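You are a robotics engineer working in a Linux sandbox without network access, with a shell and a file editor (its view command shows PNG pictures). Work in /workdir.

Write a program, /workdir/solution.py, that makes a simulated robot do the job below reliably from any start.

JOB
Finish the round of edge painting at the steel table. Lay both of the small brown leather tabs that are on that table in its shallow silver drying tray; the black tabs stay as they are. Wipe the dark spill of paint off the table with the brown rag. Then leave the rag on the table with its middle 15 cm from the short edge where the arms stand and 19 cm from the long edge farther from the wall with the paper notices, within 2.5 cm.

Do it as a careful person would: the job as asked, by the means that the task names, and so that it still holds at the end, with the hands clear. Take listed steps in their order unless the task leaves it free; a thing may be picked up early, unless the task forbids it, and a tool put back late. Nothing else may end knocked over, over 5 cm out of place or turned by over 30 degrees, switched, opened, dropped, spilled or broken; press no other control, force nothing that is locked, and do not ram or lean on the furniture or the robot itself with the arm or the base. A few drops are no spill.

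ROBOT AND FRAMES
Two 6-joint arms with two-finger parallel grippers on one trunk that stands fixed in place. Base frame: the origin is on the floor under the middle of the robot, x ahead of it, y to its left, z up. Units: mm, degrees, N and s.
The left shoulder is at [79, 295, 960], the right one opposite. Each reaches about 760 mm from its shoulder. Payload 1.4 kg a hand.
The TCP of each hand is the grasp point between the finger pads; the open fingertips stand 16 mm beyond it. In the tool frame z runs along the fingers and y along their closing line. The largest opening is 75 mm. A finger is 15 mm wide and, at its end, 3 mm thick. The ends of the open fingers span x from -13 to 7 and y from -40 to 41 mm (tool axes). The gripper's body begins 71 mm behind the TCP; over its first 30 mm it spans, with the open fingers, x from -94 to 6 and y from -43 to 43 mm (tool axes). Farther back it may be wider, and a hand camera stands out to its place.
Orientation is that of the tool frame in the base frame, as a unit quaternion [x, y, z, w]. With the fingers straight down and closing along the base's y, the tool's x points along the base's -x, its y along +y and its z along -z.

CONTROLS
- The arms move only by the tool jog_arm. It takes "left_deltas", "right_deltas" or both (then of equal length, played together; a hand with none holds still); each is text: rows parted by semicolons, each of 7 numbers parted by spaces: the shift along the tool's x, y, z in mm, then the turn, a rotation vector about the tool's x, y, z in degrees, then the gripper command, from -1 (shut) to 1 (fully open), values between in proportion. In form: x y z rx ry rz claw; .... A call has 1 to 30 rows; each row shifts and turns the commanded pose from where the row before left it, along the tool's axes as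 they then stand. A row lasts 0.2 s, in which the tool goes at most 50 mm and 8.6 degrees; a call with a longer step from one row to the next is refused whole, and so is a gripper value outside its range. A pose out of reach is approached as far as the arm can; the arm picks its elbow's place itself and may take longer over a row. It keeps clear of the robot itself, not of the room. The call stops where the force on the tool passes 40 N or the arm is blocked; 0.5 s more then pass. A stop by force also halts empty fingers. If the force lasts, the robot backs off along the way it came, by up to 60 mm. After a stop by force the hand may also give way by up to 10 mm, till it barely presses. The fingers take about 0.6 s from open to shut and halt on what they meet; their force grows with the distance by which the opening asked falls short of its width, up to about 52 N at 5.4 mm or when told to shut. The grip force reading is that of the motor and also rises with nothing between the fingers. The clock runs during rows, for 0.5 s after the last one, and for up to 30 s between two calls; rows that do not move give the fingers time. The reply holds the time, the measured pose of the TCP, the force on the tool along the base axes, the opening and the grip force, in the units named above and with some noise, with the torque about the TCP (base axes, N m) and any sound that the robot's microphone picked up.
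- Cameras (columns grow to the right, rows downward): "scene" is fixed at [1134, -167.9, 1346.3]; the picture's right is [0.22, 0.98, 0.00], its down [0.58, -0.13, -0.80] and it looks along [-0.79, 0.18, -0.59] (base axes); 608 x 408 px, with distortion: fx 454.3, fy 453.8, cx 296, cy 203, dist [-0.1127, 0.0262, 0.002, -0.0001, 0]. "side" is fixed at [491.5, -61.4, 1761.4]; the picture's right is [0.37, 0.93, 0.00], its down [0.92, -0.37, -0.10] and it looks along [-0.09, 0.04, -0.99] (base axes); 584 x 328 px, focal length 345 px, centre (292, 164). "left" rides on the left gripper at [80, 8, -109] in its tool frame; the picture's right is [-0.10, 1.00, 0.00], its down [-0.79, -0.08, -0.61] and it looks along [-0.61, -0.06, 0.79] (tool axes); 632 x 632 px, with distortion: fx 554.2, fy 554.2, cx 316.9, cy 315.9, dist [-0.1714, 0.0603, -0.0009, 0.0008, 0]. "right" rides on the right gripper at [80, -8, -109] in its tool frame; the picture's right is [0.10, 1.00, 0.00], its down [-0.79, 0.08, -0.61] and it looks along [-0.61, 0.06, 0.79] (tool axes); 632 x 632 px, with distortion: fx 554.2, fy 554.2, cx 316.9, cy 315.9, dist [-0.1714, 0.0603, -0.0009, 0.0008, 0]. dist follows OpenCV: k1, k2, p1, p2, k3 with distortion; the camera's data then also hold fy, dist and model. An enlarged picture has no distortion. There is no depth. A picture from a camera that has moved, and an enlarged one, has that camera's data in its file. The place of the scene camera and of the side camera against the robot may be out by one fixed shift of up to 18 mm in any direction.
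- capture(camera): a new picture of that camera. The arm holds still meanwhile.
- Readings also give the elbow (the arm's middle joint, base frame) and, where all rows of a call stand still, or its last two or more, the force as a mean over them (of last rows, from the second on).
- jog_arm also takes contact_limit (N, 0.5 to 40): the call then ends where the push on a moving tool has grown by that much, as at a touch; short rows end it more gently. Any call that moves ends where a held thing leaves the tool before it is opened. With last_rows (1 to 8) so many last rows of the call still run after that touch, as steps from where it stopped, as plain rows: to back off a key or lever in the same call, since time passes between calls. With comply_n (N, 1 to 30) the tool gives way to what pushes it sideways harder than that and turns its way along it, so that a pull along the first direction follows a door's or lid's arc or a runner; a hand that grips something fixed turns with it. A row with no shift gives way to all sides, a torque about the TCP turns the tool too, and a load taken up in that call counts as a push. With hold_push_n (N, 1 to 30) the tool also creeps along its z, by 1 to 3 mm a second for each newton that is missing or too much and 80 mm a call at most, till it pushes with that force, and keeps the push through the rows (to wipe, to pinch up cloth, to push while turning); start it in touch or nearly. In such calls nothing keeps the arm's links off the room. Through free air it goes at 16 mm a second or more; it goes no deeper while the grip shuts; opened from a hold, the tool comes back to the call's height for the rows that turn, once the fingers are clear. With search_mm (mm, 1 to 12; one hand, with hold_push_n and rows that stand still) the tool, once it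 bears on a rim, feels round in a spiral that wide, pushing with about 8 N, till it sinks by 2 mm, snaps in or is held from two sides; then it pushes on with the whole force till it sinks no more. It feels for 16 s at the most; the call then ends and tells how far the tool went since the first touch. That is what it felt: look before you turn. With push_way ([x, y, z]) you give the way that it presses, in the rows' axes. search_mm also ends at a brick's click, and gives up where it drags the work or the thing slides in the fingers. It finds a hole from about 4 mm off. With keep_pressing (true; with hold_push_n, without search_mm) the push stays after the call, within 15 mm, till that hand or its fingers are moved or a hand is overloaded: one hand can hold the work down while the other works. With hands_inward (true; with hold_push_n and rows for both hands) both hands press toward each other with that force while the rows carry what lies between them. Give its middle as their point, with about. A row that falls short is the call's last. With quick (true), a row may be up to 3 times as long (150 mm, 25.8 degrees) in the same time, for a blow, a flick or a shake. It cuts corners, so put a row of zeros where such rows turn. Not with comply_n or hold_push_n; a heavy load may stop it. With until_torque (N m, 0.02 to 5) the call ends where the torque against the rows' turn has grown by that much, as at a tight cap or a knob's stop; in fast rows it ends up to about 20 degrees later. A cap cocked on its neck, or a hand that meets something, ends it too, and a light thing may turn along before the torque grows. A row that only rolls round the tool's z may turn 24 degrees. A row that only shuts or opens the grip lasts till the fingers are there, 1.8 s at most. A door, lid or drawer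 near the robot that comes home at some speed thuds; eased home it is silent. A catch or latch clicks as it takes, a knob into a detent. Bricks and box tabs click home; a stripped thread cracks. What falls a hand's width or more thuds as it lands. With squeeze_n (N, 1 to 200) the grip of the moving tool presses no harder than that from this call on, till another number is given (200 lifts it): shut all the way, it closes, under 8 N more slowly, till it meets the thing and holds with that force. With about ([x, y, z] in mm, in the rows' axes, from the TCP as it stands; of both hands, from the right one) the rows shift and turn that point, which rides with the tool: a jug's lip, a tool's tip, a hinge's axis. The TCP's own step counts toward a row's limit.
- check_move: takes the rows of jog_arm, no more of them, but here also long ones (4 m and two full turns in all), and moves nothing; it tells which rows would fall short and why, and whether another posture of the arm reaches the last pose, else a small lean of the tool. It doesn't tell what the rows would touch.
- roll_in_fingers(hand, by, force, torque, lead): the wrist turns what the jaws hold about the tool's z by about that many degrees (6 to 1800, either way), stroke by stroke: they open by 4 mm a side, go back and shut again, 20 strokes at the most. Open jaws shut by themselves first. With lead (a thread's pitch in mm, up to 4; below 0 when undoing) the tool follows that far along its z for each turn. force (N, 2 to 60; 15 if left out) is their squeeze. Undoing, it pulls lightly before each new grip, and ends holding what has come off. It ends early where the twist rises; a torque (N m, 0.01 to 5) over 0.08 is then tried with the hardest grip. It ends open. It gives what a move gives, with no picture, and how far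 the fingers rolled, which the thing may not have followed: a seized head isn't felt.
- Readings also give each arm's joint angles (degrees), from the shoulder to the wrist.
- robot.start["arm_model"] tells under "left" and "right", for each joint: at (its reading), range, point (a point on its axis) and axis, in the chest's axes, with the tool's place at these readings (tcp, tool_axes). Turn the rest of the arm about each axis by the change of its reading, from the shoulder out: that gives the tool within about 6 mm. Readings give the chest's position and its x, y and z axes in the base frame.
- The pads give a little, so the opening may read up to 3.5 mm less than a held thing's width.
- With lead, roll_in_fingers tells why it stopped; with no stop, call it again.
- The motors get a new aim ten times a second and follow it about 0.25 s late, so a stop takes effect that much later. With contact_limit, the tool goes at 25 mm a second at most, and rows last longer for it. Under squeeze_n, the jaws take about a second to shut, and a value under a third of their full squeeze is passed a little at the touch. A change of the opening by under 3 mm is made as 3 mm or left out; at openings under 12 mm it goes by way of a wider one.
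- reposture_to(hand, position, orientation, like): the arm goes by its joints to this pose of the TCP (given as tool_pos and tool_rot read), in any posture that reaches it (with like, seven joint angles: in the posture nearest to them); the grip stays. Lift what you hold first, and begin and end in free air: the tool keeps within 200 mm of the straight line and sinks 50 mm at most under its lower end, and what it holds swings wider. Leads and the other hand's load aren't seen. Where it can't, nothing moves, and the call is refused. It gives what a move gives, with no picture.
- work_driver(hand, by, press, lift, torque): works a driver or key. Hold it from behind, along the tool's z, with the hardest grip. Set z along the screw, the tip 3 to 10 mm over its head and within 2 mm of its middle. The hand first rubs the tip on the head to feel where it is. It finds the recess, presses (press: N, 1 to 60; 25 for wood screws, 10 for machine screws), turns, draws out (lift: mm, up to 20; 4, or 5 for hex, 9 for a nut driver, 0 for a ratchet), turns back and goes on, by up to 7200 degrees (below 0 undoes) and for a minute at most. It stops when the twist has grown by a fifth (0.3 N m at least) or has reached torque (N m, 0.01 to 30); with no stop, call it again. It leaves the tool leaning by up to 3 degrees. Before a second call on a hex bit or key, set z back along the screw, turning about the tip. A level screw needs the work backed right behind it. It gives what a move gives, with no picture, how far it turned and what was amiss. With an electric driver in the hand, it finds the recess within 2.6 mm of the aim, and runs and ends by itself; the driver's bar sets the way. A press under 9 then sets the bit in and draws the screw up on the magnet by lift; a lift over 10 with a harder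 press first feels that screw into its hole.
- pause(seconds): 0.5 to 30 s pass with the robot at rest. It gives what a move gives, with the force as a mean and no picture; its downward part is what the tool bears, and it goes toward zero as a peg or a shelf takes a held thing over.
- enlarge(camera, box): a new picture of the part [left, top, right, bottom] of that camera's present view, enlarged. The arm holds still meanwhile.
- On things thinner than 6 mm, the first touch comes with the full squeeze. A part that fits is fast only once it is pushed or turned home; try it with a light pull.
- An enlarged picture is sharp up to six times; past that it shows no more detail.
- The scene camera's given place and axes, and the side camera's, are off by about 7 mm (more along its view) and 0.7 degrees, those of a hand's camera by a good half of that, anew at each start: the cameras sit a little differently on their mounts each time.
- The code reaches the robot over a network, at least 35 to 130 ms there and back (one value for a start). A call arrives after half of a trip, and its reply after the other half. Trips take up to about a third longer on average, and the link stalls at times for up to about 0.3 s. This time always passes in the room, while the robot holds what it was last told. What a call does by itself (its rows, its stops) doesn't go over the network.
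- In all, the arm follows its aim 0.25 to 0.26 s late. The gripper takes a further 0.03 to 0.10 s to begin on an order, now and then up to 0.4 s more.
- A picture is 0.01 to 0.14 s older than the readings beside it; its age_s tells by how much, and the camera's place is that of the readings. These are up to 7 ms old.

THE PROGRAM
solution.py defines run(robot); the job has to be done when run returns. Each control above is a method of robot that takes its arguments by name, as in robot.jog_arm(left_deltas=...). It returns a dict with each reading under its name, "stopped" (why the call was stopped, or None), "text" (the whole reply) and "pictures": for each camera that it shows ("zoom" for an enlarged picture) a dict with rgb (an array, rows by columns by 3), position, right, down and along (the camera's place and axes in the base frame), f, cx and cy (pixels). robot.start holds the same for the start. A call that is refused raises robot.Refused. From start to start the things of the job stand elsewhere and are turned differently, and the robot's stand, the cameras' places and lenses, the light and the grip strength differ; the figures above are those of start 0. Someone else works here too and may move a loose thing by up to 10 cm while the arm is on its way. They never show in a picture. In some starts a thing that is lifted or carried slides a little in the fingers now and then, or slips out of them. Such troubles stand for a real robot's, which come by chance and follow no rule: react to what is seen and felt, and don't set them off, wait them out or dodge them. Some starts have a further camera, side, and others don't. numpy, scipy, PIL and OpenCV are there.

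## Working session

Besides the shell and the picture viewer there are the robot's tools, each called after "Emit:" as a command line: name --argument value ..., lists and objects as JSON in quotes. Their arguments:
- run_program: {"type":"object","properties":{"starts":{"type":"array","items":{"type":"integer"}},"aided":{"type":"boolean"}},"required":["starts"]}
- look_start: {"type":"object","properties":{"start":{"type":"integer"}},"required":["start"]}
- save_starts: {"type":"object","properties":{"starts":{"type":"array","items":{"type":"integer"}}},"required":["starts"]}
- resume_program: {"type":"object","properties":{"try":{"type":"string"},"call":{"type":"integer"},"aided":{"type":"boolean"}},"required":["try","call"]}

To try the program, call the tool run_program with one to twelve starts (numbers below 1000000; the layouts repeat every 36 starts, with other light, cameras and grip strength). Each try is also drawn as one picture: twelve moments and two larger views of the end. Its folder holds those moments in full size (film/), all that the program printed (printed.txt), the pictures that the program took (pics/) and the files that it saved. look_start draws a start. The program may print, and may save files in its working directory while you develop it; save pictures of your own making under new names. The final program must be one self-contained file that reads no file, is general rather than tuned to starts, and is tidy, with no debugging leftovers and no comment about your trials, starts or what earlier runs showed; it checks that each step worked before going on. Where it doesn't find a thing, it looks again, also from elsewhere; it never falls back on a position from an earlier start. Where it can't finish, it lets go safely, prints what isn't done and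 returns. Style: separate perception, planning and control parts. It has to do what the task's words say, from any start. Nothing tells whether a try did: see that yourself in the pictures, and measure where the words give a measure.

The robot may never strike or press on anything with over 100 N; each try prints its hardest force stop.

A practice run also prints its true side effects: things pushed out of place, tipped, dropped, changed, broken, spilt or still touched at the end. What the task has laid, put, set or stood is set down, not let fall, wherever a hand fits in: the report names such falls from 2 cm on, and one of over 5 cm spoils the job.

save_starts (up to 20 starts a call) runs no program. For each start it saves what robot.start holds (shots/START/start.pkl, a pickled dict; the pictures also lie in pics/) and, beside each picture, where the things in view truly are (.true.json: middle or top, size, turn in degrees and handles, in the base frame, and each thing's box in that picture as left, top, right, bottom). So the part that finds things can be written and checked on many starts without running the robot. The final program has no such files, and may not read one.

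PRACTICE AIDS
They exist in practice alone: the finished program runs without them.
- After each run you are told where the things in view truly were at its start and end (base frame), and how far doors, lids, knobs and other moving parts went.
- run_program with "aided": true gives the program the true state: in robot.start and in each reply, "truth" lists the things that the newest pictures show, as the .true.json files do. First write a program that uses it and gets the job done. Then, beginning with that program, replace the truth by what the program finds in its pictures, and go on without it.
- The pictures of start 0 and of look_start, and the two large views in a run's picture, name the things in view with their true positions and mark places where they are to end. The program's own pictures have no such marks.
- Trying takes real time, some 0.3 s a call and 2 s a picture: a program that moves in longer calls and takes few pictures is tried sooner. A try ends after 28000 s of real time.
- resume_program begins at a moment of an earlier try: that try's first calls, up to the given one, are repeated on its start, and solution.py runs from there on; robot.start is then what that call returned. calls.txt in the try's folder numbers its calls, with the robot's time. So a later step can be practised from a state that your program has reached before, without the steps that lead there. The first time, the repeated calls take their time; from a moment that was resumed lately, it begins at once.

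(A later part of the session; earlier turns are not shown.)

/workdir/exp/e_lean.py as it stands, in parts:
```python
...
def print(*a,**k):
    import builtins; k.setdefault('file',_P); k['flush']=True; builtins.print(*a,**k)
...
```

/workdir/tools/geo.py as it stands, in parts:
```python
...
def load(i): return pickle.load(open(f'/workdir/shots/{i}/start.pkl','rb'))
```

Emit:
run_program --starts '[35,101,138,175,212,249,286,323,360,397,434,471]'

```text
start 35: the program ran to its end; ended at 309 s after 312 calls; force stops 0; side effects: none; picture: runs/037_start35/film.png
truly, at the start (base frame, mm): leather tab middle [392.0, -85.0, 751.0], turned -90.0 degrees; drying tray middle [600.0, -245.0, 758.0], turned 0.0 degrees; leather tab middle [422.0, -15.0, 751.0], turned -90.0 degrees; wiping rag middle [436.0, 143.0, 760.0], its own corners [[357.0, 187.0, 759.0], [362.0, 91.0, 762.0], [510.0, 70.0, 757.0], [502.0, 163.0, 760.0]], 39% lying open; steel table top [930.0, 80.0, 750.0], turned -90.0 degrees; pink paint box flap middle [364.0, -152.0, 807.0], turned to -0.0 degrees (shut 0.0, open 115.0); edge paint box middle [360.0, -194.0, 788.0], turned -95.0 degrees; pink box roller middle [358.0, -224.0, 794.0], turned to 0.0 degrees (shut 0.0, open 360.0); leather tab middle [340.0, -68.0, 751.0], turned -58.0 degrees; round bamboo stand middle [374.0, -199.0, 759.0], turned -90.0 degrees; leather tab middle [419.0, -96.0, 754.0], turned -45.0 degrees; leather tab middle [425.0, -118.0, 755.0], turned -63.0 degrees; leather tab middle [423.0, -82.0, 753.0], turned -13.0 degrees; leather tab middle [432.0, -76.0, 759.0], turned 2.0 degrees; leather tab middle [429.0, -78.0, 755.0], turned -7.0 degrees; leather tab middle [324.0, 7.0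, 751.0], turned -88.0 degrees
truly, at the end (base frame, mm): leather tab middle [614.0, -241.0, 753.0], turned -176.0 degrees; drying tray middle [600.0, -245.0, 758.0], turned 0.0 degrees; leather tab middle [556.0, -242.0, 753.0], turned -176.0 degrees; wiping rag middle [444.0, 276.0, 760.0], its own corners [[369.0, 324.0, 759.0], [371.0, 222.0, 759.0], [515.0, 205.0, 766.0], [510.0, 296.0, 759.0]], 40% lying open; steel table top [930.0, 80.0, 750.0], turned -90.0 degrees; pink box roller middle [358.0, -224.0, 794.0], turned to 0.0 degrees (shut 0.0, open 360.0); edge paint box middle [360.0, -194.0, 788.0], turned -95.0 degrees; round bamboo stand middle [374.0, -199.0, 759.0], turned -90.0 degrees; pink paint box flap middle [364.0, -152.0, 807.0], turned to -0.0 degrees (shut 0.0, open 115.0); leather tab middle [443.0, -138.0, 755.0], turned -29.0 degrees; leather tab middle [460.0, -144.0, 761.0], turned 11.0 degrees; leather tab middle [470.0, -153.0, 753.0], turned 18.0 degrees; leather tab middle [422.0, -120.0, 753.0], turned -54.0 degrees; leather tab middle [484.0, -164.0, 753.0], turned -30.0 degrees; leather tab middle [473.0, -146.0, 759.0], turned -12.0 degrees; leather tab middle [475.0, -136.0, 755.0], turned -127.0 degrees
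truly, parts that move: pink paint box flap turns from 0 (shut) to 115 (open) degrees: -0 at the start, -0 to -0 on the way, -0 at the end; pink box roller turns from 0 (shut) to 360 (open) degrees: 0 at the start, 0 to 0 on the way, 0 at the end
Done.

start 101: the program ran to its end; ended at 303 s after 295 calls; force stops 0; side effects: none; picture: runs/037_start101/film.png
truly, at the start (base frame, mm): leather tab middle [392.0, -135.0, 751.0], turned -90.0 degrees; drying tray middle [600.0, -295.0, 758.0], turned 0.0 degrees; leather tab middle [422.0, -65.0, 751.0], turned -90.0 degrees; wiping rag middle [436.0, 93.0, 760.0], its own corners [[357.0, 137.0, 759.0], [362.0, 41.0, 762.0], [510.0, 20.0, 757.0], [502.0, 113.0, 760.0]], 39% lying open; steel table top [930.0, 30.0, 750.0], turned -90.0 degrees; pink paint box flap middle [364.0, -202.0, 807.0], turned to -0.0 degrees (shut 0.0, open 115.0); edge paint box middle [360.0, -244.0, 788.0], turned -95.0 degrees; pink box roller middle [358.0, -274.0, 794.0], turned to 0.0 degrees (shut 0.0, open 360.0); leather tab middle [419.0, -146.0, 754.0], turned -45.0 degrees; leather tab middle [425.0, -168.0, 755.0], turned -63.0 degrees; leather tab middle [340.0, -118.0, 751.0], turned -58.0 degrees; leather tab middle [432.0, -126.0, 759.0], turned 2.0 degrees; leather tab middle [443.0, -149.0, 759.0], turned -43.0 degrees; leather tab middle [429.0, -128.0, 755.0], turned -7.0 degrees; leather tab middle [423.0, -132.0, 753.0], turned -13.0 degrees; leather tab middle [434.0, -156.0, 752.0], turned 20.0 degrees
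truly, at the end (base frame, mm): leather tab middle [625.0, -297.0, 753.0], turned 179.0 degrees; drying tray middle [600.0, -301.0, 758.0], turned 0.0 degrees; leather tab middle [559.0, -304.0, 753.0], turned -180.0 degrees; wiping rag middle [446.0, 224.0, 760.0], its own corners [[375.0, 274.0, 760.0], [370.0, 173.0, 760.0], [515.0, 150.0, 764.0], [514.0, 241.0, 759.0]], 40% lying open; steel table top [930.0, 30.0, 750.0], turned -90.0 degrees; pink box roller middle [358.0, -274.0, 794.0], turned to 0.0 degrees (shut 0.0, open 360.0); edge paint box middle [360.0, -244.0, 788.0], turned -95.0 degrees; pink paint box flap middle [364.0, -202.0, 807.0], turned to -0.0 degrees (shut 0.0, open 115.0); round bamboo stand middle [374.0, -249.0, 759.0], turned -90.0 degrees; leather tab middle [444.0, -187.0, 755.0], turned -35.0 degrees; leather tab middle [460.0, -194.0, 761.0], turned 11.0 degrees; leather tab middle [425.0, -168.0, 755.0], turned -63.0 degrees; leather tab middle [470.0, -203.0, 753.0], turned 18.0 degrees; leather tab middle [439.0, -173.0, 752.0], turned 10.0 degrees; leather tab middle [484.0, -214.0, 753.0], turned -30.0 degrees; leather tab middle [473.0, -196.0, 759.0], turned -12.0 degrees
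truly, parts that move: pink paint box flap turns from 0 (shut) to 115 (open) degrees: -0 at the start, -0 to -0 on the way, -0 at the end; pink box roller turns from 0 (shut) to 360 (open) degrees: 0 at the start, 0 to 0 on the way, 0 at the end
Done.

start 138: the program ran to its end; ended at 313 s after 320 calls; force stops 0; side effects: none; picture: runs/037_start138/film.png
truly, at the start (base frame, mm): leather tab middle [392.0, -85.0, 751.0], turned -90.0 degrees; drying tray middle [600.0, -245.0, 758.0], turned 0.0 degrees; leather tab middle [422.0, -15.0, 751.0], turned -90.0 degrees; wiping rag middle [436.0, 143.0, 760.0], its own corners [[357.0, 187.0, 759.0], [362.0, 91.0, 762.0], [510.0, 70.0, 757.0], [502.0, 163.0, 760.0]], 39% lying open; steel table top [930.0, 80.0, 750.0], turned -90.0 degrees; pink paint box flap middle [364.0, -152.0, 807.0], turned to -0.0 degrees (shut 0.0, open 115.0); leather tab middle [340.0, -68.0, 751.0], turned -58.0 degrees; edge paint box middle [360.0, -194.0, 788.0], turned -95.0 degrees; leather tab middle [324.0, 7.0, 751.0], turned -88.0 degrees; pink box roller middle [358.0, -224.0, 794.0], turned to 0.0 degrees (shut 0.0, open 360.0); leather tab middle [347.0, 14.0, 751.0], turned -66.0 degrees; leather tab middle [370.0, 3.0, 751.0], turned -68.0 degrees; leather tab middle [419.0, -96.0, 754.0], turned -45.0 degrees; leather tab middle [432.0, -76.0, 759.0], turned 2.0 degrees; round bamboo stand middle [374.0, -199.0, 759.0], turned -90.0 degrees; leather tab middle [423.0, -82.0, 753.0], turned -13.0 degrees
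truly, at the end (base frame, mm): leather tab middle [624.0, -246.0, 753.0], turned -179.0 degrees; drying tray middle [601.0, -258.0, 758.0], turned 1.0 degrees; leather tab middle [556.0, -249.0, 753.0], turned -173.0 degrees; wiping rag middle [445.0, 269.0, 760.0], its own corners [[372.0, 316.0, 759.0], [370.0, 216.0, 760.0], [516.0, 198.0, 764.0], [512.0, 290.0, 759.0]], 40% lying open; steel table top [930.0, 80.0, 750.0], turned -90.0 degrees; pink box roller middle [358.0, -224.0, 794.0], turned to 0.0 degrees (shut 0.0, open 360.0); edge paint box middle [360.0, -194.0, 788.0], turned -95.0 degrees; round bamboo stand middle [374.0, -199.0, 759.0], turned -90.0 degrees; pink paint box flap middle [364.0, -152.0, 807.0], turned to -0.0 degrees (shut 0.0, open 115.0); leather tab middle [444.0, -137.0, 755.0], turned -35.0 degrees; leather tab middle [460.0, -144.0, 761.0], turned 11.0 degrees; leather tab middle [470.0, -153.0, 753.0], turned 18.0 degrees; leather tab middle [484.0, -164.0, 753.0], turned -29.0 degrees; leather tab middle [425.0, -118.0, 755.0], turned -62.0 degrees; leather tab middle [473.0, -146.0, 759.0], turned -12.0 degrees; leather tab middle [439.0, -123.0, 752.0], turned 10.0 degrees
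truly, parts that move: pink paint box flap turns from 0 (shut) to 115 (open) degrees: -0 at the start, -0 to -0 on the way, -0 at the end; pink box roller turns from 0 (shut) to 360 (open) degrees: 0 at the start, 0 to 0 on the way, 0 at the end
Done.

start 175: the program ran to its end; ended at 307 s after 319 calls; force stops 0; side effects: none; picture: runs/037_start175/film.png
truly, at the start (base frame, mm): leather tab middle [392.0, -85.0, 751.0], turned -90.0 degrees; drying tray middle [600.0, -245.0, 758.0], turned 0.0 degrees; leather tab middle [422.0, -15.0, 751.0], turned -90.0 degrees; wiping rag middle [436.0, 143.0, 760.0], its own corners [[357.0, 187.0, 759.0], [362.0, 91.0, 762.0], [510.0, 70.0, 757.0], [502.0, 163.0, 760.0]], 39% lying open; steel table top [930.0, 80.0, 750.0], turned -90.0 degrees; pink paint box flap middle [364.0, -152.0, 807.0], turned to -0.0 degrees (shut 0.0, open 115.0); leather tab middle [340.0, -68.0, 751.0], turned -58.0 degrees; leather tab middle [324.0, 7.0, 751.0], turned -88.0 degrees; leather tab middle [347.0, 14.0, 751.0], turned -66.0 degrees; leather tab middle [370.0, 3.0, 751.0], turned -68.0 degrees; edge paint box middle [360.0, -194.0, 788.0], turned -95.0 degrees; leather tab middle [432.0, -76.0, 759.0], turned 2.0 degrees; leather tab middle [419.0, -96.0, 754.0], turned -45.0 degrees; leather tab middle [426.0, -52.0, 754.0], turned 37.0 degrees; leather tab middle [429.0, -78.0, 755.0], turned -7.0 degrees; leather tab middle [423.0, -82.0, 753.0], turned -13.0 degrees
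truly, at the end (base frame, mm): leather tab middle [619.0, -238.0, 753.0], turned -176.0 degrees; drying tray middle [588.0, -240.0, 758.0], turned 0.0 degrees; leather tab middle [544.0, -239.0, 753.0], turned -173.0 degrees; wiping rag middle [445.0, 281.0, 760.0], its own corners [[373.0, 333.0, 759.0], [369.0, 233.0, 761.0], [514.0, 206.0, 761.0], [512.0, 297.0, 758.0]], 40% lying open; steel table top [930.0, 80.0, 750.0], turned -90.0 degrees; pink box roller middle [358.0, -224.0, 794.0], turned to 0.0 degrees (shut 0.0, open 360.0); edge paint box middle [360.0, -194.0, 788.0], turned -95.0 degrees; round bamboo stand middle [374.0, -199.0, 759.0], turned -90.0 degrees; pink paint box flap middle [364.0, -152.0, 807.0], turned to -0.0 degrees (shut 0.0, open 115.0); leather tab middle [444.0, -137.0, 755.0], turned -35.0 degrees; leather tab middle [460.0, -144.0, 761.0], turned 11.0 degrees; leather tab middle [470.0, -153.0, 753.0], turned 18.0 degrees; leather tab middle [484.0, -164.0, 753.0], turned -30.0 degrees; leather tab middle [425.0, -118.0, 755.0], turned -63.0 degrees; leather tab middle [473.0, -146.0, 759.0], turned -12.0 degrees; leather tab middle [475.0, -136.0, 755.0], turned -127.0 degrees
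truly, parts that move: pink paint box flap turns from 0 (shut) to 115 (open) degrees: -0 at the start, -0 to -0 on the way, -0 at the end; pink box roller turns from 0 (shut) to 360 (open) degrees: 0 at the start, 0 to 0 on the way, 0 at the end
Done.

start 212: the program ran to its end; ended at 301 s after 322 calls; force stops 0; side effects: none; picture: runs/037_start212/film.png
truly, at the start (base frame, mm): leather tab middle [392.0, -85.0, 751.0], turned -90.0 degrees; drying tray middle [600.0, -245.0, 758.0], turned 0.0 degrees; leather tab middle [422.0, -15.0, 751.0], turned -90.0 degrees; wiping rag middle [436.0, 143.0, 760.0], its own corners [[357.0, 187.0, 759.0], [362.0, 91.0, 762.0], [510.0, 70.0, 757.0], [502.0, 163.0, 760.0]], 39% lying open; steel table top [930.0, 80.0, 750.0], turned -90.0 degrees; pink paint box flap middle [364.0, -152.0, 807.0], turned to -0.0 degrees (shut 0.0, open 115.0); leather tab middle [340.0, -68.0, 751.0], turned -58.0 degrees; edge paint box middle [360.0, -194.0, 788.0], turned -95.0 degrees; pink box roller middle [358.0, -224.0, 794.0], turned to 0.0 degrees (shut 0.0, open 360.0); leather tab middle [324.0, 7.0, 751.0], turned -88.0 degrees; leather tab middle [419.0, -96.0, 754.0], turned -45.0 degrees; leather tab middle [432.0, -76.0, 759.0], turned 2.0 degrees; leather tab middle [423.0, -82.0, 753.0], turned -13.0 degrees; leather tab middle [429.0, -78.0, 755.0], turned -7.0 degrees; leather tab middle [370.0, 3.0, 751.0], turned -68.0 degrees; leather tab middle [425.0, -118.0, 755.0], turned -63.0 degrees
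truly, at the end (base frame, mm): leather tab middle [615.0, -235.0, 753.0], turned -174.0 degrees; drying tray middle [600.0, -241.0, 758.0], turned 0.0 degrees; leather tab middle [553.0, -244.0, 753.0], turned -178.0 degrees; wiping rag middle [446.0, 276.0, 760.0], its own corners [[372.0, 325.0, 759.0], [371.0, 224.0, 759.0], [518.0, 204.0, 762.0], [513.0, 296.0, 759.0]], 40% lying open; pink box roller middle [358.0, -224.0, 794.0], turned to 0.0 degrees (shut 0.0, open 360.0); edge paint box middle [360.0, -194.0, 788.0], turned -95.0 degrees; round bamboo stand middle [374.0, -199.0, 759.0], turned -90.0 degrees; pink paint box flap middle [364.0, -152.0, 807.0], turned to -0.0 degrees (shut 0.0, open 115.0); leather tab middle [443.0, -138.0, 755.0], turned -30.0 degrees; leather tab middle [460.0, -144.0, 761.0], turned 11.0 degrees; leather tab middle [423.0, -120.0, 754.0], turned -56.0 degrees; leather tab middle [470.0, -153.0, 753.0], turned 18.0 degrees; leather tab middle [484.0, -164.0, 753.0], turned -30.0 degrees; leather tab middle [473.0, -146.0, 759.0], turned -12.0 degrees; leather tab middle [439.0, -123.0, 753.0], turned 10.0 degrees; leather tab middle [475.0, -136.0, 755.0], turned -127.0 degrees
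truly, parts that move: pink paint box flap turns from 0 (shut) to 115 (open) degrees: -0 at the start, -0 to -0 on the way, -0 at the end; pink box roller turns from 0 (shut) to 360 (open) degrees: 0 at the start, 0 to 0 on the way, 0 at the end
Done.

start 249: the program ran to its end; ended at 296 s after 308 calls; force stops 0; side effects: none; picture: runs/037_start249/film.png
truly, at the start (base frame, mm): leather tab middle [392.0, -85.0, 751.0], turned -90.0 degrees; drying tray middle [600.0, -245.0, 758.0], turned 0.0 degrees; leather tab middle [422.0, -15.0, 751.0], turned -90.0 degrees; wiping rag middle [436.0, 143.0, 760.0], its own corners [[357.0, 187.0, 759.0], [362.0, 91.0, 762.0], [510.0, 70.0, 757.0], [502.0, 163.0, 760.0]], 39% lying open; pink paint box flap middle [364.0, -152.0, 807.0], turned to -0.0 degrees (shut 0.0, open 115.0); edge paint box middle [360.0, -194.0, 788.0], turned -95.0 degrees; pink box roller middle [358.0, -224.0, 794.0], turned to 0.0 degrees (shut 0.0, open 360.0); round bamboo stand middle [374.0, -199.0, 759.0], turned -90.0 degrees; leather tab middle [340.0, -68.0, 751.0], turned -58.0 degrees; leather tab middle [347.0, 14.0, 751.0], turned -66.0 degrees; leather tab middle [324.0, 7.0, 751.0], turned -88.0 degrees; leather tab middle [419.0, -96.0, 754.0], turned -45.0 degrees; leather tab middle [425.0, -118.0, 755.0], turned -63.0 degrees; leather tab middle [432.0, -76.0, 759.0], turned 2.0 degrees; leather tab middle [423.0, -82.0, 753.0], turned -13.0 degrees; leather tab middle [429.0, -78.0, 755.0], turned -7.0 degrees
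truly, at the end (base frame, mm): leather tab middle [617.0, -247.0, 753.0], turned -87.0 degrees; drying tray middle [601.0, -249.0, 758.0], turned 0.0 degrees; leather tab middle [556.0, -252.0, 753.0], turned -177.0 degrees; wiping rag middle [451.0, 274.0, 760.0], its own corners [[376.0, 317.0, 759.0], [378.0, 218.0, 761.0], [525.0, 205.0, 759.0], [517.0, 297.0, 759.0]], 40% lying open; steel table top [930.0, 80.0, 750.0], turned -90.0 degrees; pink box roller middle [358.0, -224.0, 794.0], turned to 0.0 degrees (shut 0.0, open 360.0); edge paint box middle [360.0, -194.0, 788.0], turned -95.0 degrees; round bamboo stand middle [374.0, -199.0, 759.0], turned -90.0 degrees; pink paint box flap middle [364.0, -152.0, 807.0], turned to -0.0 degrees (shut 0.0, open 115.0); leather tab middle [444.0, -137.0, 755.0], turned -35.0 degrees; leather tab middle [460.0, -144.0, 761.0], turned 11.0 degrees; leather tab middle [470.0, -153.0, 753.0], turned 18.0 degrees; leather tab middle [484.0, -164.0, 753.0], turned -30.0 degrees; leather tab middle [425.0, -118.0, 755.0], turned -63.0 degrees; leather tab middle [473.0, -146.0, 759.0], turned -12.0 degrees; leather tab middle [439.0, -123.0, 752.0], turned 10.0 degrees
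truly, parts that move: pink paint box flap turns from 0 (shut) to 115 (open) degrees: -0 at the start, -0 to -0 on the way, -0 at the end; pink box roller turns from 0 (shut) to 360 (open) degrees: 0 at the start, 0 to 0 on the way, 0 at the end
Done.

start 286: the program ran to its end; ended at 310 s after 293 calls; force stops 0; side effects: none; picture: runs/037_start286/film.png
truly, at the start (base frame, mm): leather tab middle [392.0, -85.0, 751.0], turned -90.0 degrees; drying tray middle [600.0, -245.0, 758.0], turned 0.0 degrees; leather tab middle [422.0, -15.0, 751.0], turned -90.0 degrees; wiping rag middle [436.0, 143.0, 760.0], its own corners [[357.0, 187.0, 759.0], [362.0, 91.0, 762.0], [510.0, 70.0, 757.0], [502.0, 163.0, 760.0]], 39% lying open; pink paint box flap middle [364.0, -152.0, 807.0], turned to -0.0 degrees (shut 0.0, open 115.0); edge paint box middle [360.0, -194.0, 788.0], turned -95.0 degrees; pink box roller middle [358.0, -224.0, 794.0], turned to 0.0 degrees (shut 0.0, open 360.0); round bamboo stand middle [374.0, -199.0, 759.0], turned -90.0 degrees; leather tab middle [425.0, -118.0, 755.0], turned -63.0 degrees; leather tab middle [419.0, -96.0, 754.0], turned -45.0 degrees; leather tab middle [444.0, -136.0, 755.0], turned -35.0 degrees; leather tab middle [443.0, -99.0, 759.0], turned -43.0 degrees; leather tab middle [439.0, -123.0, 752.0], turned 10.0 degrees; leather tab middle [460.0, -144.0, 761.0], turned 11.0 degrees; leather tab middle [434.0, -106.0, 752.0], turned 20.0 degrees; leather tab middle [432.0, -76.0, 759.0], turned 2.0 degrees
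truly, at the end (base frame, mm): leather tab middle [630.0, -249.0, 753.0], turned -176.0 degrees; drying tray middle [600.0, -246.0, 758.0], turned 0.0 degrees; leather tab middle [560.0, -247.0, 753.0], turned -172.0 degrees; wiping rag middle [446.0, 276.0, 760.0], its own corners [[371.0, 324.0, 759.0], [372.0, 222.0, 755.0], [521.0, 207.0, 758.0], [511.0, 298.0, 759.0]], 40% lying open; pink box roller middle [358.0, -224.0, 794.0], turned to 0.0 degrees (shut 0.0, open 360.0); edge paint box middle [360.0, -194.0, 788.0], turned -95.0 degrees; round bamboo stand middle [374.0, -199.0, 759.0], turned -90.0 degrees; pink paint box flap middle [364.0, -152.0, 807.0], turned to -0.0 degrees (shut 0.0, open 115.0); leather tab middle [444.0, -137.0, 755.0], turned -35.0 degrees; leather tab middle [460.0, -144.0, 761.0], turned 11.0 degrees; leather tab middle [470.0, -153.0, 753.0], turned 18.0 degrees; leather tab middle [484.0, -164.0, 753.0], turned -30.0 degrees; leather tab middle [425.0, -118.0, 755.0], turned -63.0 degrees; leather tab middle [473.0, -146.0, 759.0], turned -12.0 degrees; leather tab middle [439.0, -123.0, 752.0], turned 10.0 degrees; leather tab middle [475.0, -136.0, 755.0], turned -127.0 degrees
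truly, parts that move: pink paint box flap turns from 0 (shut) to 115 (open) degrees: -0 at the start, -0 to -0 on the way, -0 at the end; pink box roller turns from 0 (shut) to 360 (open) degrees: 0 at the start, 0 to 0 on the way, 0 at the end
Done.

start 323: the program ran to its end; ended at 305 s after 338 calls; force stops 0; side effects: none; picture: runs/037_start323/film.png
truly, at the start (base frame, mm): leather tab middle [392.0, -85.0, 751.0], turned -90.0 degrees; drying tray middle [600.0, -245.0, 758.0], turned 0.0 degrees; leather tab middle [422.0, -15.0, 751.0], turned -90.0 degrees; wiping rag middle [436.0, 143.0, 760.0], its own corners [[357.0, 187.0, 759.0], [362.0, 91.0, 762.0], [510.0, 70.0, 757.0], [502.0, 163.0, 760.0]], 39% lying open; steel table top [930.0, 80.0, 750.0], turned -90.0 degrees; pink paint box flap middle [364.0, -152.0, 807.0], turned to -0.0 degrees (shut 0.0, open 115.0); leather tab middle [340.0, -68.0, 751.0], turned -58.0 degrees; edge paint box middle [360.0, -194.0, 788.0], turned -95.0 degrees; leather tab middle [324.0, 7.0, 751.0], turned -88.0 degrees; leather tab middle [370.0, 3.0, 751.0], turned -68.0 degrees; leather tab middle [347.0, 14.0, 751.0], turned -66.0 degrees; leather tab middle [419.0, -96.0, 754.0], turned -45.0 degrees; pink box roller middle [358.0, -224.0, 794.0], turned to 0.0 degrees (shut 0.0, open 360.0); leather tab middle [432.0, -76.0, 759.0], turned 2.0 degrees; leather tab middle [423.0, -82.0, 753.0], turned -13.0 degrees; leather tab middle [429.0, -78.0, 755.0], turned -7.0 degrees
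truly, at the end (base frame, mm): leather tab middle [627.0, -233.0, 753.0], turned -174.0 degrees; drying tray middle [601.0, -242.0, 758.0], turned -1.0 degrees; leather tab middle [558.0, -242.0, 753.0], turned 180.0 degrees; wiping rag middle [442.0, 276.0, 760.0], its own corners [[368.0, 326.0, 759.0], [368.0, 224.0, 759.0], [513.0, 204.0, 767.0], [509.0, 294.0, 759.0]], 40% lying open; steel table top [930.0, 80.0, 750.0], turned -90.0 degrees; pink box roller middle [358.0, -224.0, 794.0], turned to 0.0 degrees (shut 0.0, open 360.0); edge paint box middle [360.0, -194.0, 788.0], turned -95.0 degrees; round bamboo stand middle [374.0, -199.0, 759.0], turned -90.0 degrees; pink paint box flap middle [364.0, -152.0, 807.0], turned to -0.0 degrees (shut 0.0, open 115.0); leather tab middle [443.0, -138.0, 755.0], turned -29.0 degrees; leather tab middle [460.0, -144.0, 761.0], turned 11.0 degrees; leather tab middle [421.0, -121.0, 753.0], turned -46.0 degrees; leather tab middle [470.0, -153.0, 753.0], turned 18.0 degrees; leather tab middle [484.0, -164.0, 753.0], turned -30.0 degrees; leather tab middle [473.0, -146.0, 759.0], turned -12.0 degrees; leather tab middle [439.0, -123.0, 753.0], turned 10.0 degrees
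truly, parts that move: pink paint box flap turns from 0 (shut) to 115 (open) degrees: -0 at the start, -0 to -0 on the way, -0 at the end; pink box roller turns from 0 (shut) to 360 (open) degrees: 0 at the start, 0 to 0 on the way, 0 at the end
Done.

start 360: the program ran to its end; ended at 299 s after 288 calls; force stops 0; side effects: none; picture: runs/037_start360/film.png
truly, at the start (base frame, mm): leather tab middle [392.0, -85.0, 751.0], turned -90.0 degrees; drying tray middle [600.0, -245.0, 758.0], turned 0.0 degrees; leather tab middle [410.0, -10.0, 751.0], turned 156.0 degrees; wiping rag middle [436.0, 143.0, 760.0], its own corners [[357.0, 187.0, 759.0], [362.0, 91.0, 762.0], [510.0, 70.0, 757.0], [502.0, 163.0, 760.0]], 39% lying open; steel table top [930.0, 80.0, 750.0], turned -90.0 degrees; pink paint box flap middle [364.0, -152.0, 807.0], turned to -0.0 degrees (shut 0.0, open 115.0); leather tab middle [340.0, -68.0, 751.0], turned -58.0 degrees; edge paint box middle [360.0, -194.0, 788.0], turned -95.0 degrees; pink box roller middle [358.0, -224.0, 794.0], turned to 0.0 degrees (shut 0.0, open 360.0); leather tab middle [419.0, -96.0, 754.0], turned -45.0 degrees; leather tab middle [432.0, -75.0, 759.0], turned 2.0 degrees; leather tab middle [423.0, -82.0, 753.0], turned -13.0 degrees; leather tab middle [324.0, 7.0, 751.0], turned -88.0 degrees; leather tab middle [429.0, -78.0, 755.0], turned -7.0 degrees; leather tab middle [425.0, -118.0, 755.0], turned -63.0 degrees; leather tab middle [370.0, 3.0, 751.0], turned -68.0 degrees
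truly, at the end (base frame, mm): leather tab middle [638.0, -249.0, 753.0], turned -174.0 degrees; drying tray middle [599.0, -246.0, 758.0], turned 0.0 degrees; leather tab middle [560.0, -249.0, 753.0], turned -173.0 degrees; wiping rag middle [446.0, 272.0, 760.0], its own corners [[369.0, 317.0, 759.0], [374.0, 217.0, 761.0], [519.0, 203.0, 765.0], [511.0, 295.0, 759.0]], 40% lying open; steel table top [930.0, 80.0, 750.0], turned -90.0 degrees; pink box roller middle [358.0, -224.0, 794.0], turned to 0.0 degrees (shut 0.0, open 360.0); edge paint box middle [360.0, -194.0, 788.0], turned -95.0 degrees; round bamboo stand middle [374.0, -198.0, 759.0], turned -90.0 degrees; pink paint box flap middle [364.0, -152.0, 807.0], turned to -0.0 degrees (shut 0.0, open 115.0); leather tab middle [444.0, -136.0, 755.0], turned -35.0 degrees; leather tab middle [460.0, -144.0, 761.0], turned 11.0 degrees; leather tab middle [470.0, -153.0, 753.0], turned 18.0 degrees; leather tab middle [484.0, -164.0, 753.0], turned -30.0 degrees; leather tab middle [425.0, -118.0, 755.0], turned -63.0 degrees; leather tab middle [473.0, -146.0, 759.0], turned -12.0 degrees; leather tab middle [439.0, -123.0, 752.0], turned 10.0 degrees
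truly, parts that move: pink paint box flap turns from 0 (shut) to 115 (open) degrees: -0 at the start, -0 to -0 on the way, -0 at the end; pink box roller turns from 0 (shut) to 360 (open) degrees: 0 at the start, 0 to 0 on the way, 0 at the end
Done.

start 397: the program ran to its end; ended at 282 s after 288 calls; force stops 0; side effects: brown tab was dropped, not set down; leather tab was let fall 5 cm into its place; picture: runs/037_start397/film.png
truly, at the start (base frame, mm): leather tab middle [373.0, -80.0, 751.0], turned -57.0 degrees; drying tray middle [600.0, -245.0, 758.0], turned 0.0 degrees; leather tab middle [422.0, -15.0, 751.0], turned -90.0 degrees; wiping rag middle [436.0, 143.0, 760.0], its own corners [[357.0, 187.0, 759.0], [362.0, 91.0, 762.0], [510.0, 70.0, 757.0], [502.0, 163.0, 760.0]], 39% lying open; steel table top [930.0, 80.0, 750.0], turned -90.0 degrees; pink paint box flap middle [364.0, -152.0, 807.0], turned to -0.0 degrees (shut 0.0, open 115.0); edge paint box middle [360.0, -194.0, 788.0], turned -95.0 degrees; pink box roller middle [358.0, -224.0, 794.0], turned to 0.0 degrees (shut 0.0, open 360.0); round bamboo stand middle [374.0, -199.0, 759.0], turned -90.0 degrees; leather tab middle [425.0, -118.0, 755.0], turned -63.0 degrees; leather tab middle [419.0, -96.0, 754.0], turned -45.0 degrees; leather tab middle [444.0, -136.0, 755.0], turned -35.0 degrees; leather tab middle [443.0, -99.0, 759.0], turned -43.0 degrees; leather tab middle [439.0, -123.0, 752.0], turned 10.0 degrees; leather tab middle [460.0, -144.0, 761.0], turned 11.0 degrees; leather tab middle [434.0, -106.0, 752.0], turned 20.0 degrees
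truly, at the end (base frame, mm): leather tab middle [545.0, -256.0, 753.0], turned -112.0 degrees; drying tray middle [600.0, -243.0, 758.0], turned 0.0 degrees; leather tab middle [581.0, -250.0, 753.0], turned 2.0 degrees; wiping rag middle [447.0, 276.0, 760.0], its own corners [[372.0, 321.0, 759.0], [374.0, 220.0, 757.0], [524.0, 208.0, 759.0], [514.0, 301.0, 759.0]], 40% lying open; steel table top [930.0, 80.0, 750.0], turned -90.0 degrees; pink box roller middle [358.0, -224.0, 794.0], turned to 0.0 degrees (shut 0.0, open 360.0); edge paint box middle [360.0, -194.0, 788.0], turned -95.0 degrees; round bamboo stand middle [374.0, -199.0, 759.0], turned -90.0 degrees; pink paint box flap middle [364.0, -152.0, 807.0], turned to -0.0 degrees (shut 0.0, open 115.0); leather tab middle [444.0, -136.0, 755.0], turned -35.0 degrees; leather tab middle [460.0, -144.0, 761.0], turned 11.0 degrees; leather tab middle [470.0, -153.0, 753.0], turned 18.0 degrees; leather tab middle [484.0, -164.0, 753.0], turned -30.0 degrees; leather tab middle [425.0, -118.0, 755.0], turned -63.0 degrees; leather tab middle [473.0, -146.0, 759.0], turned -12.0 degrees; leather tab middle [439.0, -123.0, 752.0], turned 10.0 degrees
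truly, parts that move: pink paint box flap turns from 0 (shut) to 115 (open) degrees: -0 at the start, -0 to -0 on the way, -0 at the end; pink box roller turns from 0 (shut) to 360 (open) degrees: 0 at the start, 0 to 0 on the way, 0 at the end
Done.

start 434: the program ran to its end; ended at 308 s after 318 calls; force stops 0; side effects: none; picture: runs/037_start434/film.png
truly, at the start (base frame, mm): leather tab middle [392.0, -35.0, 751.0], turned -90.0 degrees; drying tray middle [600.0, -195.0, 758.0], turned 0.0 degrees; leather tab middle [416.0, 43.0, 751.0], turned -160.0 degrees; wiping rag middle [436.0, 193.0, 760.0], its own corners [[357.0, 237.0, 759.0], [362.0, 141.0, 762.0], [510.0, 120.0, 757.0], [502.0, 213.0, 760.0]], 39% lying open; steel table top [930.0, 130.0, 750.0], turned -90.0 degrees; leather tab middle [347.0, 64.0, 751.0], turned -66.0 degrees; leather tab middle [324.0, 57.0, 751.0], turned -88.0 degrees; leather tab middle [370.0, 53.0, 751.0], turned -68.0 degrees; leather tab middle [439.0, 77.0, 751.0], turned -40.0 degrees; leather tab middle [499.0, 126.0, 751.0], turned -45.0 degrees; leather tab middle [447.0, 64.0, 753.0], turned -79.0 degrees; leather tab middle [470.0, 75.0, 752.0], turned 75.0 degrees; leather tab middle [482.0, 80.0, 754.0], turned 33.0 degrees; leather tab middle [465.0, 52.0, 751.0], turned -96.0 degrees; leather tab middle [519.0, 92.0, 758.0], turned 1.0 degrees; leather tab middle [516.0, 82.0, 756.0], turned -33.0 degrees
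truly, at the end (base frame, mm): leather tab middle [565.0, -191.0, 753.0], turned -172.0 degrees; drying tray middle [603.0, -199.0, 758.0], turned 0.0 degrees; leather tab middle [630.0, -201.0, 753.0], turned -170.0 degrees; wiping rag middle [445.0, 331.0, 760.0], its own corners [[369.0, 378.0, 759.0], [374.0, 276.0, 759.0], [521.0, 263.0, 766.0], [512.0, 353.0, 759.0]], 40% lying open; steel table top [930.0, 130.0, 750.0], turned -90.0 degrees; pink box roller middle [358.0, -174.0, 794.0], turned to 0.0 degrees (shut 0.0, open 360.0); edge paint box middle [360.0, -144.0, 788.0], turned -95.0 degrees; round bamboo stand middle [374.0, -149.0, 759.0], turned -90.0 degrees; pink paint box flap middle [364.0, -102.0, 807.0], turned to -0.0 degrees (shut 0.0, open 115.0); leather tab middle [347.0, 64.0, 751.0], turned -66.0 degrees; leather tab middle [324.0, 57.0, 751.0], turned -88.0 degrees; leather tab middle [460.0, -94.0, 761.0], turned 11.0 degrees; leather tab middle [444.0, -88.0, 755.0], turned -35.0 degrees; leather tab middle [484.0, -114.0, 753.0], turned -29.0 degrees; leather tab middle [470.0, -103.0, 753.0], turned 18.0 degrees; leather tab middle [370.0, 53.0, 751.0], turned -68.0 degrees
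truly, parts that move: pink box roller turns from 0 (shut) to 360 (open) degrees: 0 at the start, 0 to 0 on the way, 0 at the end; pink paint box flap turns from 0 (shut) to 115 (open) degrees: -0 at the start, -0 to -0 on the way, -0 at the end
Done.

start 471: the program ran to its end; ended at 310 s after 276 calls; force stops 0; side effects: none; picture: runs/037_start471/film.png
truly, at the start (base frame, mm): leather tab middle [329.0, -135.0, 751.0], turned 94.0 degrees; drying tray middle [550.0, -295.0, 758.0], turned 0.0 degrees; leather tab middle [372.0, -65.0, 751.0], turned -90.0 degrees; wiping rag middle [386.0, 93.0, 760.0], its own corners [[307.0, 137.0, 759.0], [312.0, 41.0, 762.0], [460.0, 20.0, 757.0], [452.0, 113.0, 760.0]], 39% lying open; steel table top [880.0, 30.0, 750.0], turned -90.0 degrees; pink paint box flap middle [314.0, -202.0, 807.0], turned to -0.0 degrees (shut 0.0, open 115.0); leather tab middle [290.0, -118.0, 751.0], turned -58.0 degrees; leather tab middle [274.0, -43.0, 751.0], turned -88.0 degrees; leather tab middle [296.0, -36.0, 751.0], turned -66.0 degrees; leather tab middle [320.0, -47.0, 751.0], turned -68.0 degrees; edge paint box middle [310.0, -244.0, 788.0], turned -95.0 degrees; leather tab middle [376.0, -102.0, 754.0], turned 37.0 degrees; leather tab middle [382.0, -126.0, 759.0], turned 2.0 degrees; leather tab middle [369.0, -146.0, 754.0], turned -45.0 degrees; leather tab middle [379.0, -128.0, 755.0], turned -7.0 degrees; leather tab middle [373.0, -132.0, 753.0], turned -13.0 degrees
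truly, at the end (base frame, mm): leather tab middle [582.0, -297.0, 753.0], turned 2.0 degrees; drying tray middle [550.0, -302.0, 758.0], turned 0.0 degrees; leather tab middle [511.0, -303.0, 753.0], turned 178.0 degrees; wiping rag middle [399.0, 216.0, 760.0], its own corners [[326.0, 265.0, 760.0], [323.0, 165.0, 761.0], [469.0, 143.0, 764.0], [466.0, 234.0, 759.0]], 40% lying open; steel table top [880.0, 30.0, 750.0], turned -90.0 degrees; pink box roller middle [308.0, -274.0, 794.0], turned to 0.0 degrees (shut 0.0, open 360.0); edge paint box middle [310.0, -244.0, 788.0], turned -95.0 degrees; pink paint box flap middle [314.0, -202.0, 807.0], turned to -0.0 degrees (shut 0.0, open 115.0); round bamboo stand middle [324.0, -249.0, 759.0], turned -90.0 degrees; leather tab middle [410.0, -194.0, 761.0], turned 11.0 degrees; leather tab middle [394.0, -186.0, 755.0], turned -35.0 degrees; leather tab middle [420.0, -203.0, 753.0], turned 18.0 degrees; leather tab middle [434.0, -214.0, 753.0], turned -30.0 degrees; leather tab middle [423.0, -196.0, 759.0], turned -12.0 degrees; leather tab middle [375.0, -168.0, 755.0], turned -63.0 degrees; leather tab middle [418.0, -185.0, 757.0], turned -88.0 degrees
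truly, parts that move: pink paint box flap turns from 0 (shut) to 115 (open) degrees: -0 at the start, -0 to -0 on the way, -0 at the end; pink box roller turns from 0 (shut) to 360 (open) degrees: 0 at the start, 0 to 0 on the way, 0 at the end
Done.
```

```bash
cd /workdir && ls runs/037_start397 runs/037_start397/pics | head -100 && cat runs/037_start397/printed.txt && cut -c1-260 runs/037_start397/calls.txt | head -180
```

```text
runs/037_start397:
calls.txt
film
film.png
pics
printed.txt
solution.py

runs/037_start397/pics:
000_left.json
000_left.png
000_right.json
000_right.png
000_scene.json
000_scene.png
000_side.json
000_side.png
002_scene.json
002_scene.png
008_right.json
008_right.png
011_right.json
011_right.png
016_right.json
016_right.png
019_right.json
019_right.png
020_zoom.json
020_zoom.png
021_right.json
021_right.png
022_zoom.json
022_zoom.png
027_right.json
027_right.png
031_scene.json
031_scene.png
032_side.json
032_side.png
035_right.json
035_right.png
039_right.json
039_right.png
040_zoom.json
040_zoom.png
052_right.json
052_right.png
053_zoom.json
053_zoom.png
073_right.json
073_right.png
080_scene.json
080_scene.png
081_side.json
081_side.png
088_right.json
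088_right.png
092_right.json
092_right.png
096_right.json
096_right.png
103_right.json
103_right.png
107_right.json
107_right.png
114_right.json
114_right.png
119_right.json
119_right.png
122_right.json
122_right.png
125_right.json
125_right.png
126_zoom.json
126_zoom.png
130_right.json
130_right.png
131_zoom.json
131_zoom.png
135_right.json
135_right.png
136_zoom.json
136_zoom.png
139_right.json
139_right.png
143_right.json
143_right.png
144_zoom.json
144_zoom.png
154_right.json
154_right.png
155_zoom.json
155_zoom.png
176_right.json
176_right.png
183_scene.json
183_scene.png
184_side.json
184_side.png
209_right.json
Done.
1 2.2 s jog_arm
2 2.3 s capture
3 5.2 s check_move
4 5.2 s check_move
5 5.3 s check_move
6 7.5 s jog_arm
7 7.5 s capture
8 8.0 s check_move
9 9.5 s jog_arm
10 9.6 s capture
11 10.8 s jog_arm
12 10.8 s check_move
13 13.6 s jog_arm
14 13.7 s capture
15 13.8 s check_move
16 15.6 s jog_arm
17 15.7 s capture
18 15.8 s enlarge
19 16.0 s capture
20 16.2 s enlarge
21 16.4 s check_move
22 16.5 s check_move
23 19.1 s jog_arm
24 19.2 s capture
25 19.7 s check_move
26 19.7 s check_move
27 22.1 s jog_arm
28 22.2 s capture
29 22.5 s capture
30 22.8 s check_move
31 24.8 s jog_arm
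32 24.9 s capture
33 25.1 s check_move
34 28.1 s jog_arm
35 28.1 s capture
36 28.2 s enlarge
37 30.4 s jog_arm
38 31.8 s jog_arm
39 33.0 s jog_arm
40 34.2 s jog_arm
41 35.4 s jog_arm
42 36.5 s jog_arm
43 37.7 s jog_arm
44 38.9 s jog_arm
45 39.9 s jog_arm
46 40.0 s capture
47 40.1 s enlarge
48 41.2 s jog_arm
49 42.1 s jog_arm
50 43.1 s jog_arm
51 44.1 s jog_arm
52 45.1 s jog_arm
53 46.0 s jog_arm
54 47.0 s jog_arm
55 48.0 s jog_arm
56 49.0 s jog_arm
57 50.0 s jog_arm
58 51.0 s jog_arm
59 51.9 s jog_arm
60 52.9 s jog_arm
61 55.3 s jog_arm
62 57.1 s jog_arm
63 59.2 s jog_arm
64 59.3 s capture
65 59.4 s check_move
66 59.5 s check_move
67 59.6 s check_move
68 59.6 s check_move
69 64.4 s jog_arm
70 64.5 s capture
71 65.2 s capture
72 67.5 s jog_arm
73 68.7 s jog_arm
74 68.8 s check_move
75 68.8 s check_move
76 70.4 s jog_arm
77 70.5 s capture
78 71.2 s check_move
79 71.2 s check_move
80 72.4 s jog_arm
81 72.5 s capture
82 72.6 s check_move
83 72.7 s check_move
84 74.0 s jog_arm
85 74.1 s capture
86 74.3 s check_move
87 74.3 s check_move
88 74.4 s check_move
89 74.5 s check_move
90 76.1 s jog_arm
91 76.1 s capture
92 76.3 s check_move
93 76.4 s check_move
94 78.4 s jog_arm
95 78.5 s capture
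96 78.6 s check_move
97 78.6 s check_move
98 78.7 s check_move
99 78.8 s check_move
100 78.9 s check_move
101 80.5 s jog_arm
102 80.5 s capture
103 80.7 s check_move
104 80.7 s check_move
105 83.3 s jog_arm
106 83.4 s capture
107 83.5 s check_move
108 85.5 s jog_arm
109 85.6 s capture
110 85.7 s check_move
111 88.1 s jog_arm
112 88.1 s capture
113 88.3 s enlarge
114 88.7 s check_move
115 90.9 s jog_arm
116 91.0 s capture
117 91.1 s enlarge
118 91.4 s check_move
119 94.8 s jog_arm
120 94.9 s capture
121 95.0 s enlarge
122 95.4 s check_move
123 97.4 s jog_arm
124 97.5 s capture
125 97.6 s check_move
126 99.8 s jog_arm
127 99.9 s capture
128 100.0 s enlarge
129 102.2 s jog_arm
130 103.7 s jog_arm
131 104.9 s jog_arm
132 106.1 s jog_arm
133 107.2 s jog_arm
134 108.4 s jog_arm
135 109.6 s jog_arm
136 110.6 s jog_arm
137 110.7 s capture
138 110.8 s enlarge
139 111.9 s jog_arm
140 112.8 s jog_arm
141 113.8 s jog_arm
142 114.8 s jog_arm
143 115.8 s jog_arm
144 116.8 s jog_arm
145 117.8 s jog_arm
146 118.8 s jog_arm
147 119.8 s jog_arm
148 120.7 s jog_arm
149 121.7 s jog_arm
150 122.7 s jog_arm
151 123.7 s jog_arm
152 124.7 s jog_arm
153 127.0 s jog_arm
154 128.8 s jog_arm
155 131.0 s jog_arm
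156 131.1 s capture
157 131.2 s check_move
158 131.3 s check_move
159 131.3 s check_move
160 131.4 s check_move
161 134.6 s jog_arm
162 134.7 s capture
163 135.3 s capture
164 137.6 s jog_arm
165 138.8 s jog_arm
166 140.0 s jog_arm
167 141.2 s jog_arm
168 142.4 s jog_arm
169 143.5 s jog_arm
170 144.7 s jog_arm
171 145.7 s jog_arm
172 147.5 s jog_arm
173 148.4 s jog_arm
174 149.4 s jog_arm
175 150.4 s jog_arm
176 151.4 s jog_arm
177 153.2 s jog_arm
178 155.0 s jog_arm
179 156.8 s jog_arm
180 158.2 s jog_arm
```

View /workdir/runs/037_start397/film.png

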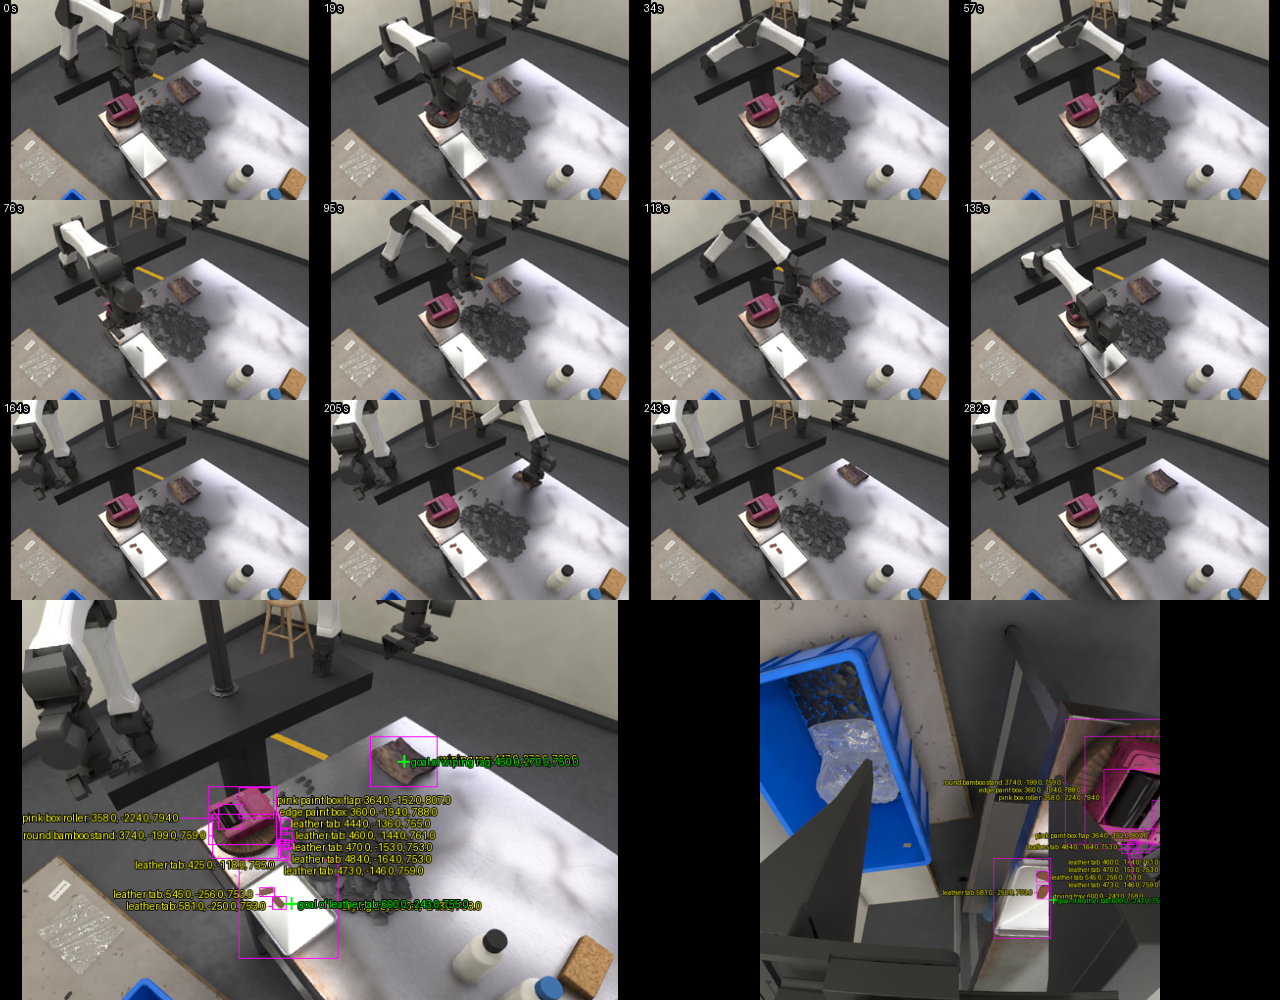

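```bash
cd /workdir && cat exp/dev.py && cat tools/mont.py && python3 - <<'EOF'
from PIL import Image
import json
d='runs/037_start397/pics/'
ims=[Image.open(d+n).convert('RGB') for n in ('053_zoom.png','073_right.png','080_scene.png','081_side.png','088_right.png','176_right.png')]
ims[2]=ims[2].crop((180,120,420,360)); ims[3]=ims[3].crop((120,100,340,320))
W=500
o=Image.new('RGB',(3*W,2*W))
for i,im in enumerate(ims): o.paste(im.resize((W,W),Image.LANCZOS),((i%3)*W,(i//3)*W))
o.save('view/s397.png')
print(json.load(open(d+'073_right.json')))
EOF
```

```text
# ---- development wrapper (not part of the final program)
import pickle as _pk, time as _time
np.set_printoptions(precision=1,suppress=True,linewidth=200)
_LOG=open('trace.txt','w'); _ST={'t':0,'n':0,'truth':[]}
def T(*a):
    print(f"[{_ST['n']:3d} {_ST['t']:6.1f}]",*a,file=_LOG,flush=True)
def tr(name): return [t for t in _ST['truth'] if t['name']==name]
class Spy:
    def __init__(s,r): s._r=r; s.start=r.start; s.Refused=r.Refused
    def __getattr__(s,k):
        f=getattr(s._r,k)
        def g(**kw):
            rep=f(**kw); _ST['n']+=1
            if 't' in rep: _ST['t']=rep['t']
            if rep.get('truth'): _ST['truth']=rep['truth']
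            if k=='check_move' and 'every row is in reach' not in rep['text']: pass
            if rep.get('stopped'): T('   STOP',rep['stopped'][:70],rep['right_tool_pos'],[l for l in rep['text'].split(chr(10)) if 'sound' in l or 'hear' in l])
            elif k=='jog_arm' and ('thud' in rep['text'] or 'sound' in rep['text'] or 'short' in rep['text']): T('   NOTE',rep['text'][:600])
            return rep
        return g
def _fmt(x):
    if isinstance(x,Flat): n=x.normal; return f"Flat({x.middle} yaw {bearing(x.axes.apply([1,0,0])):.0f} tilt {np.degrees(n[:2])})"
    if isinstance(x,Rag): return f"Rag({x.middle} {x.area:.0f} {x.whole})"
    if isinstance(x,Spill): return f"Spill({x.middle} ev {x.evidence:.2f})"
    if isinstance(x,Pinch): return f"Pinch(yaw {x.yaw} spot {x.spot} gap {x.gap} m {x.merit:.1f} lean {x.lean})"
    if isinstance(x,(list,tuple)): return '['+', '.join(_fmt(v) for v in x[:3])+']'
    if isinstance(x,float): return f"{x:.3f}"
    if isinstance(x,View): return 'view'
    return str(x)
def _wrap(name):
    f=globals()[name]
    def g(*a,**k):
        r=f(*a,**k); T(name,'->',_fmt(r)); return r
    globals()[name]=g
for _n in 'find_tray fit_tab find_rag find_spill stain_left rag_to_edges measure_camera_offset shift_to_place is_brown_at'.split(): _wrap(_n)
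def _wrapm(cls,name,show):
    f=getattr(cls,name)
    def g(self,*a,**k):
        try: r=f(self,*a,**k)
        except Trouble as e: T(name,'TROUBLE',e); raise
        T(name,show(self,r,*a)); return r
    setattr(cls,name,g)
_st=lambda a:f"tip {a.tip} lag {a.pos-a.aim_pos} gap {a.gap} lean {np.degrees(np.arccos(min(1,-a.rot.apply(UP)[2]))):.0f}"
for _n in 'sink_to set_gap let_go travel'.split(): _wrapm(Arm,_n,lambda s,r,*a:f"{r} {s.side} {_st(s)}")
_wrapm(Pinch,'is_over',lambda s,r,tab,pos:f"{r} {pinch_axes(tab,s.yaw).inv().apply(pos-s.pose(tab,0)[0])} {_fmt(s)}")
_wrapm(TabWork,'tabs_in_tray',lambda s,r:f"{r} box {None if s.box is None else (s.box.middle,int(s.box.area))}")
_wrapm(TabWork,'survey',lambda s,r:f"{None if s.box is None else (s.box.middle,int(s.box.area))}")
_wrapm(TabWork,'choose_pinch',lambda s,r,*a:_fmt(r))
for _n in('reach_round','pick_up','carry_over'): _wrapm(TabWork,_n,lambda s,r,*a:_st(s.arm))
for _n in('take_rag','drag_to'): _wrapm(RagWork,_n,lambda s,r,*a:_st(s.arm)+f" rag {s.rag_middle}")
_run=run
def run(robot):
    _run(Spy(robot)); print('t',_ST['t'],'calls',_ST['n'])
import sys,cv2,numpy as np
def mont(files,out,cols,scale=1.0,labels=None):
    ims=[]
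    for i,f in enumerate(files):
        im=cv2.imread(f) if isinstance(f,str) else f
        if im is None: im=np.zeros((100,100,3),np.uint8)
        im=cv2.resize(im,None,fx=scale,fy=scale,interpolation=cv2.INTER_AREA if scale<1 else cv2.INTER_CUBIC)
        l=labels[i] if labels else (f[-32:] if isinstance(f,str) else str(i))
        cv2.putText(im,str(l),(3,14),cv2.FONT_HERSHEY_SIMPLEX,0.45,(0,255,255),1)
        ims.append(im)
    h=max(i.shape[0] for i in ims); w=max(i.shape[1] for i in ims)
    rows=(len(ims)+cols-1)//cols
    M=np.zeros((rows*h,cols*w,3),np.uint8)
    for k,im in enumerate(ims):
        r,c=divmod(k,cols); M[r*h:r*h+im.shape[0],c*w:c*w+im.shape[1]]=im
    cv2.imwrite(out,M)
if __name__=='__main__':
    mont(sys.argv[4:],sys.argv[1],int(sys.argv[2]),float(sys.argv[3]))
{'position': [422.2, -93.6, 911.8], 'right': [-0.9975, -0.07, 0.0158], 'down': [-0.0466, 0.7991, 0.5994], 'along': [-0.0546, 0.5971, -0.8003], 'f': 554.2, 'cx': 316.9, 'cy': 315.9, 'fy': 554.2, 'dist': [-0.1714, 0.0603, -0.0009, 0.0008, 0], 'model': 'radial', 'age_s': 0.015}
```

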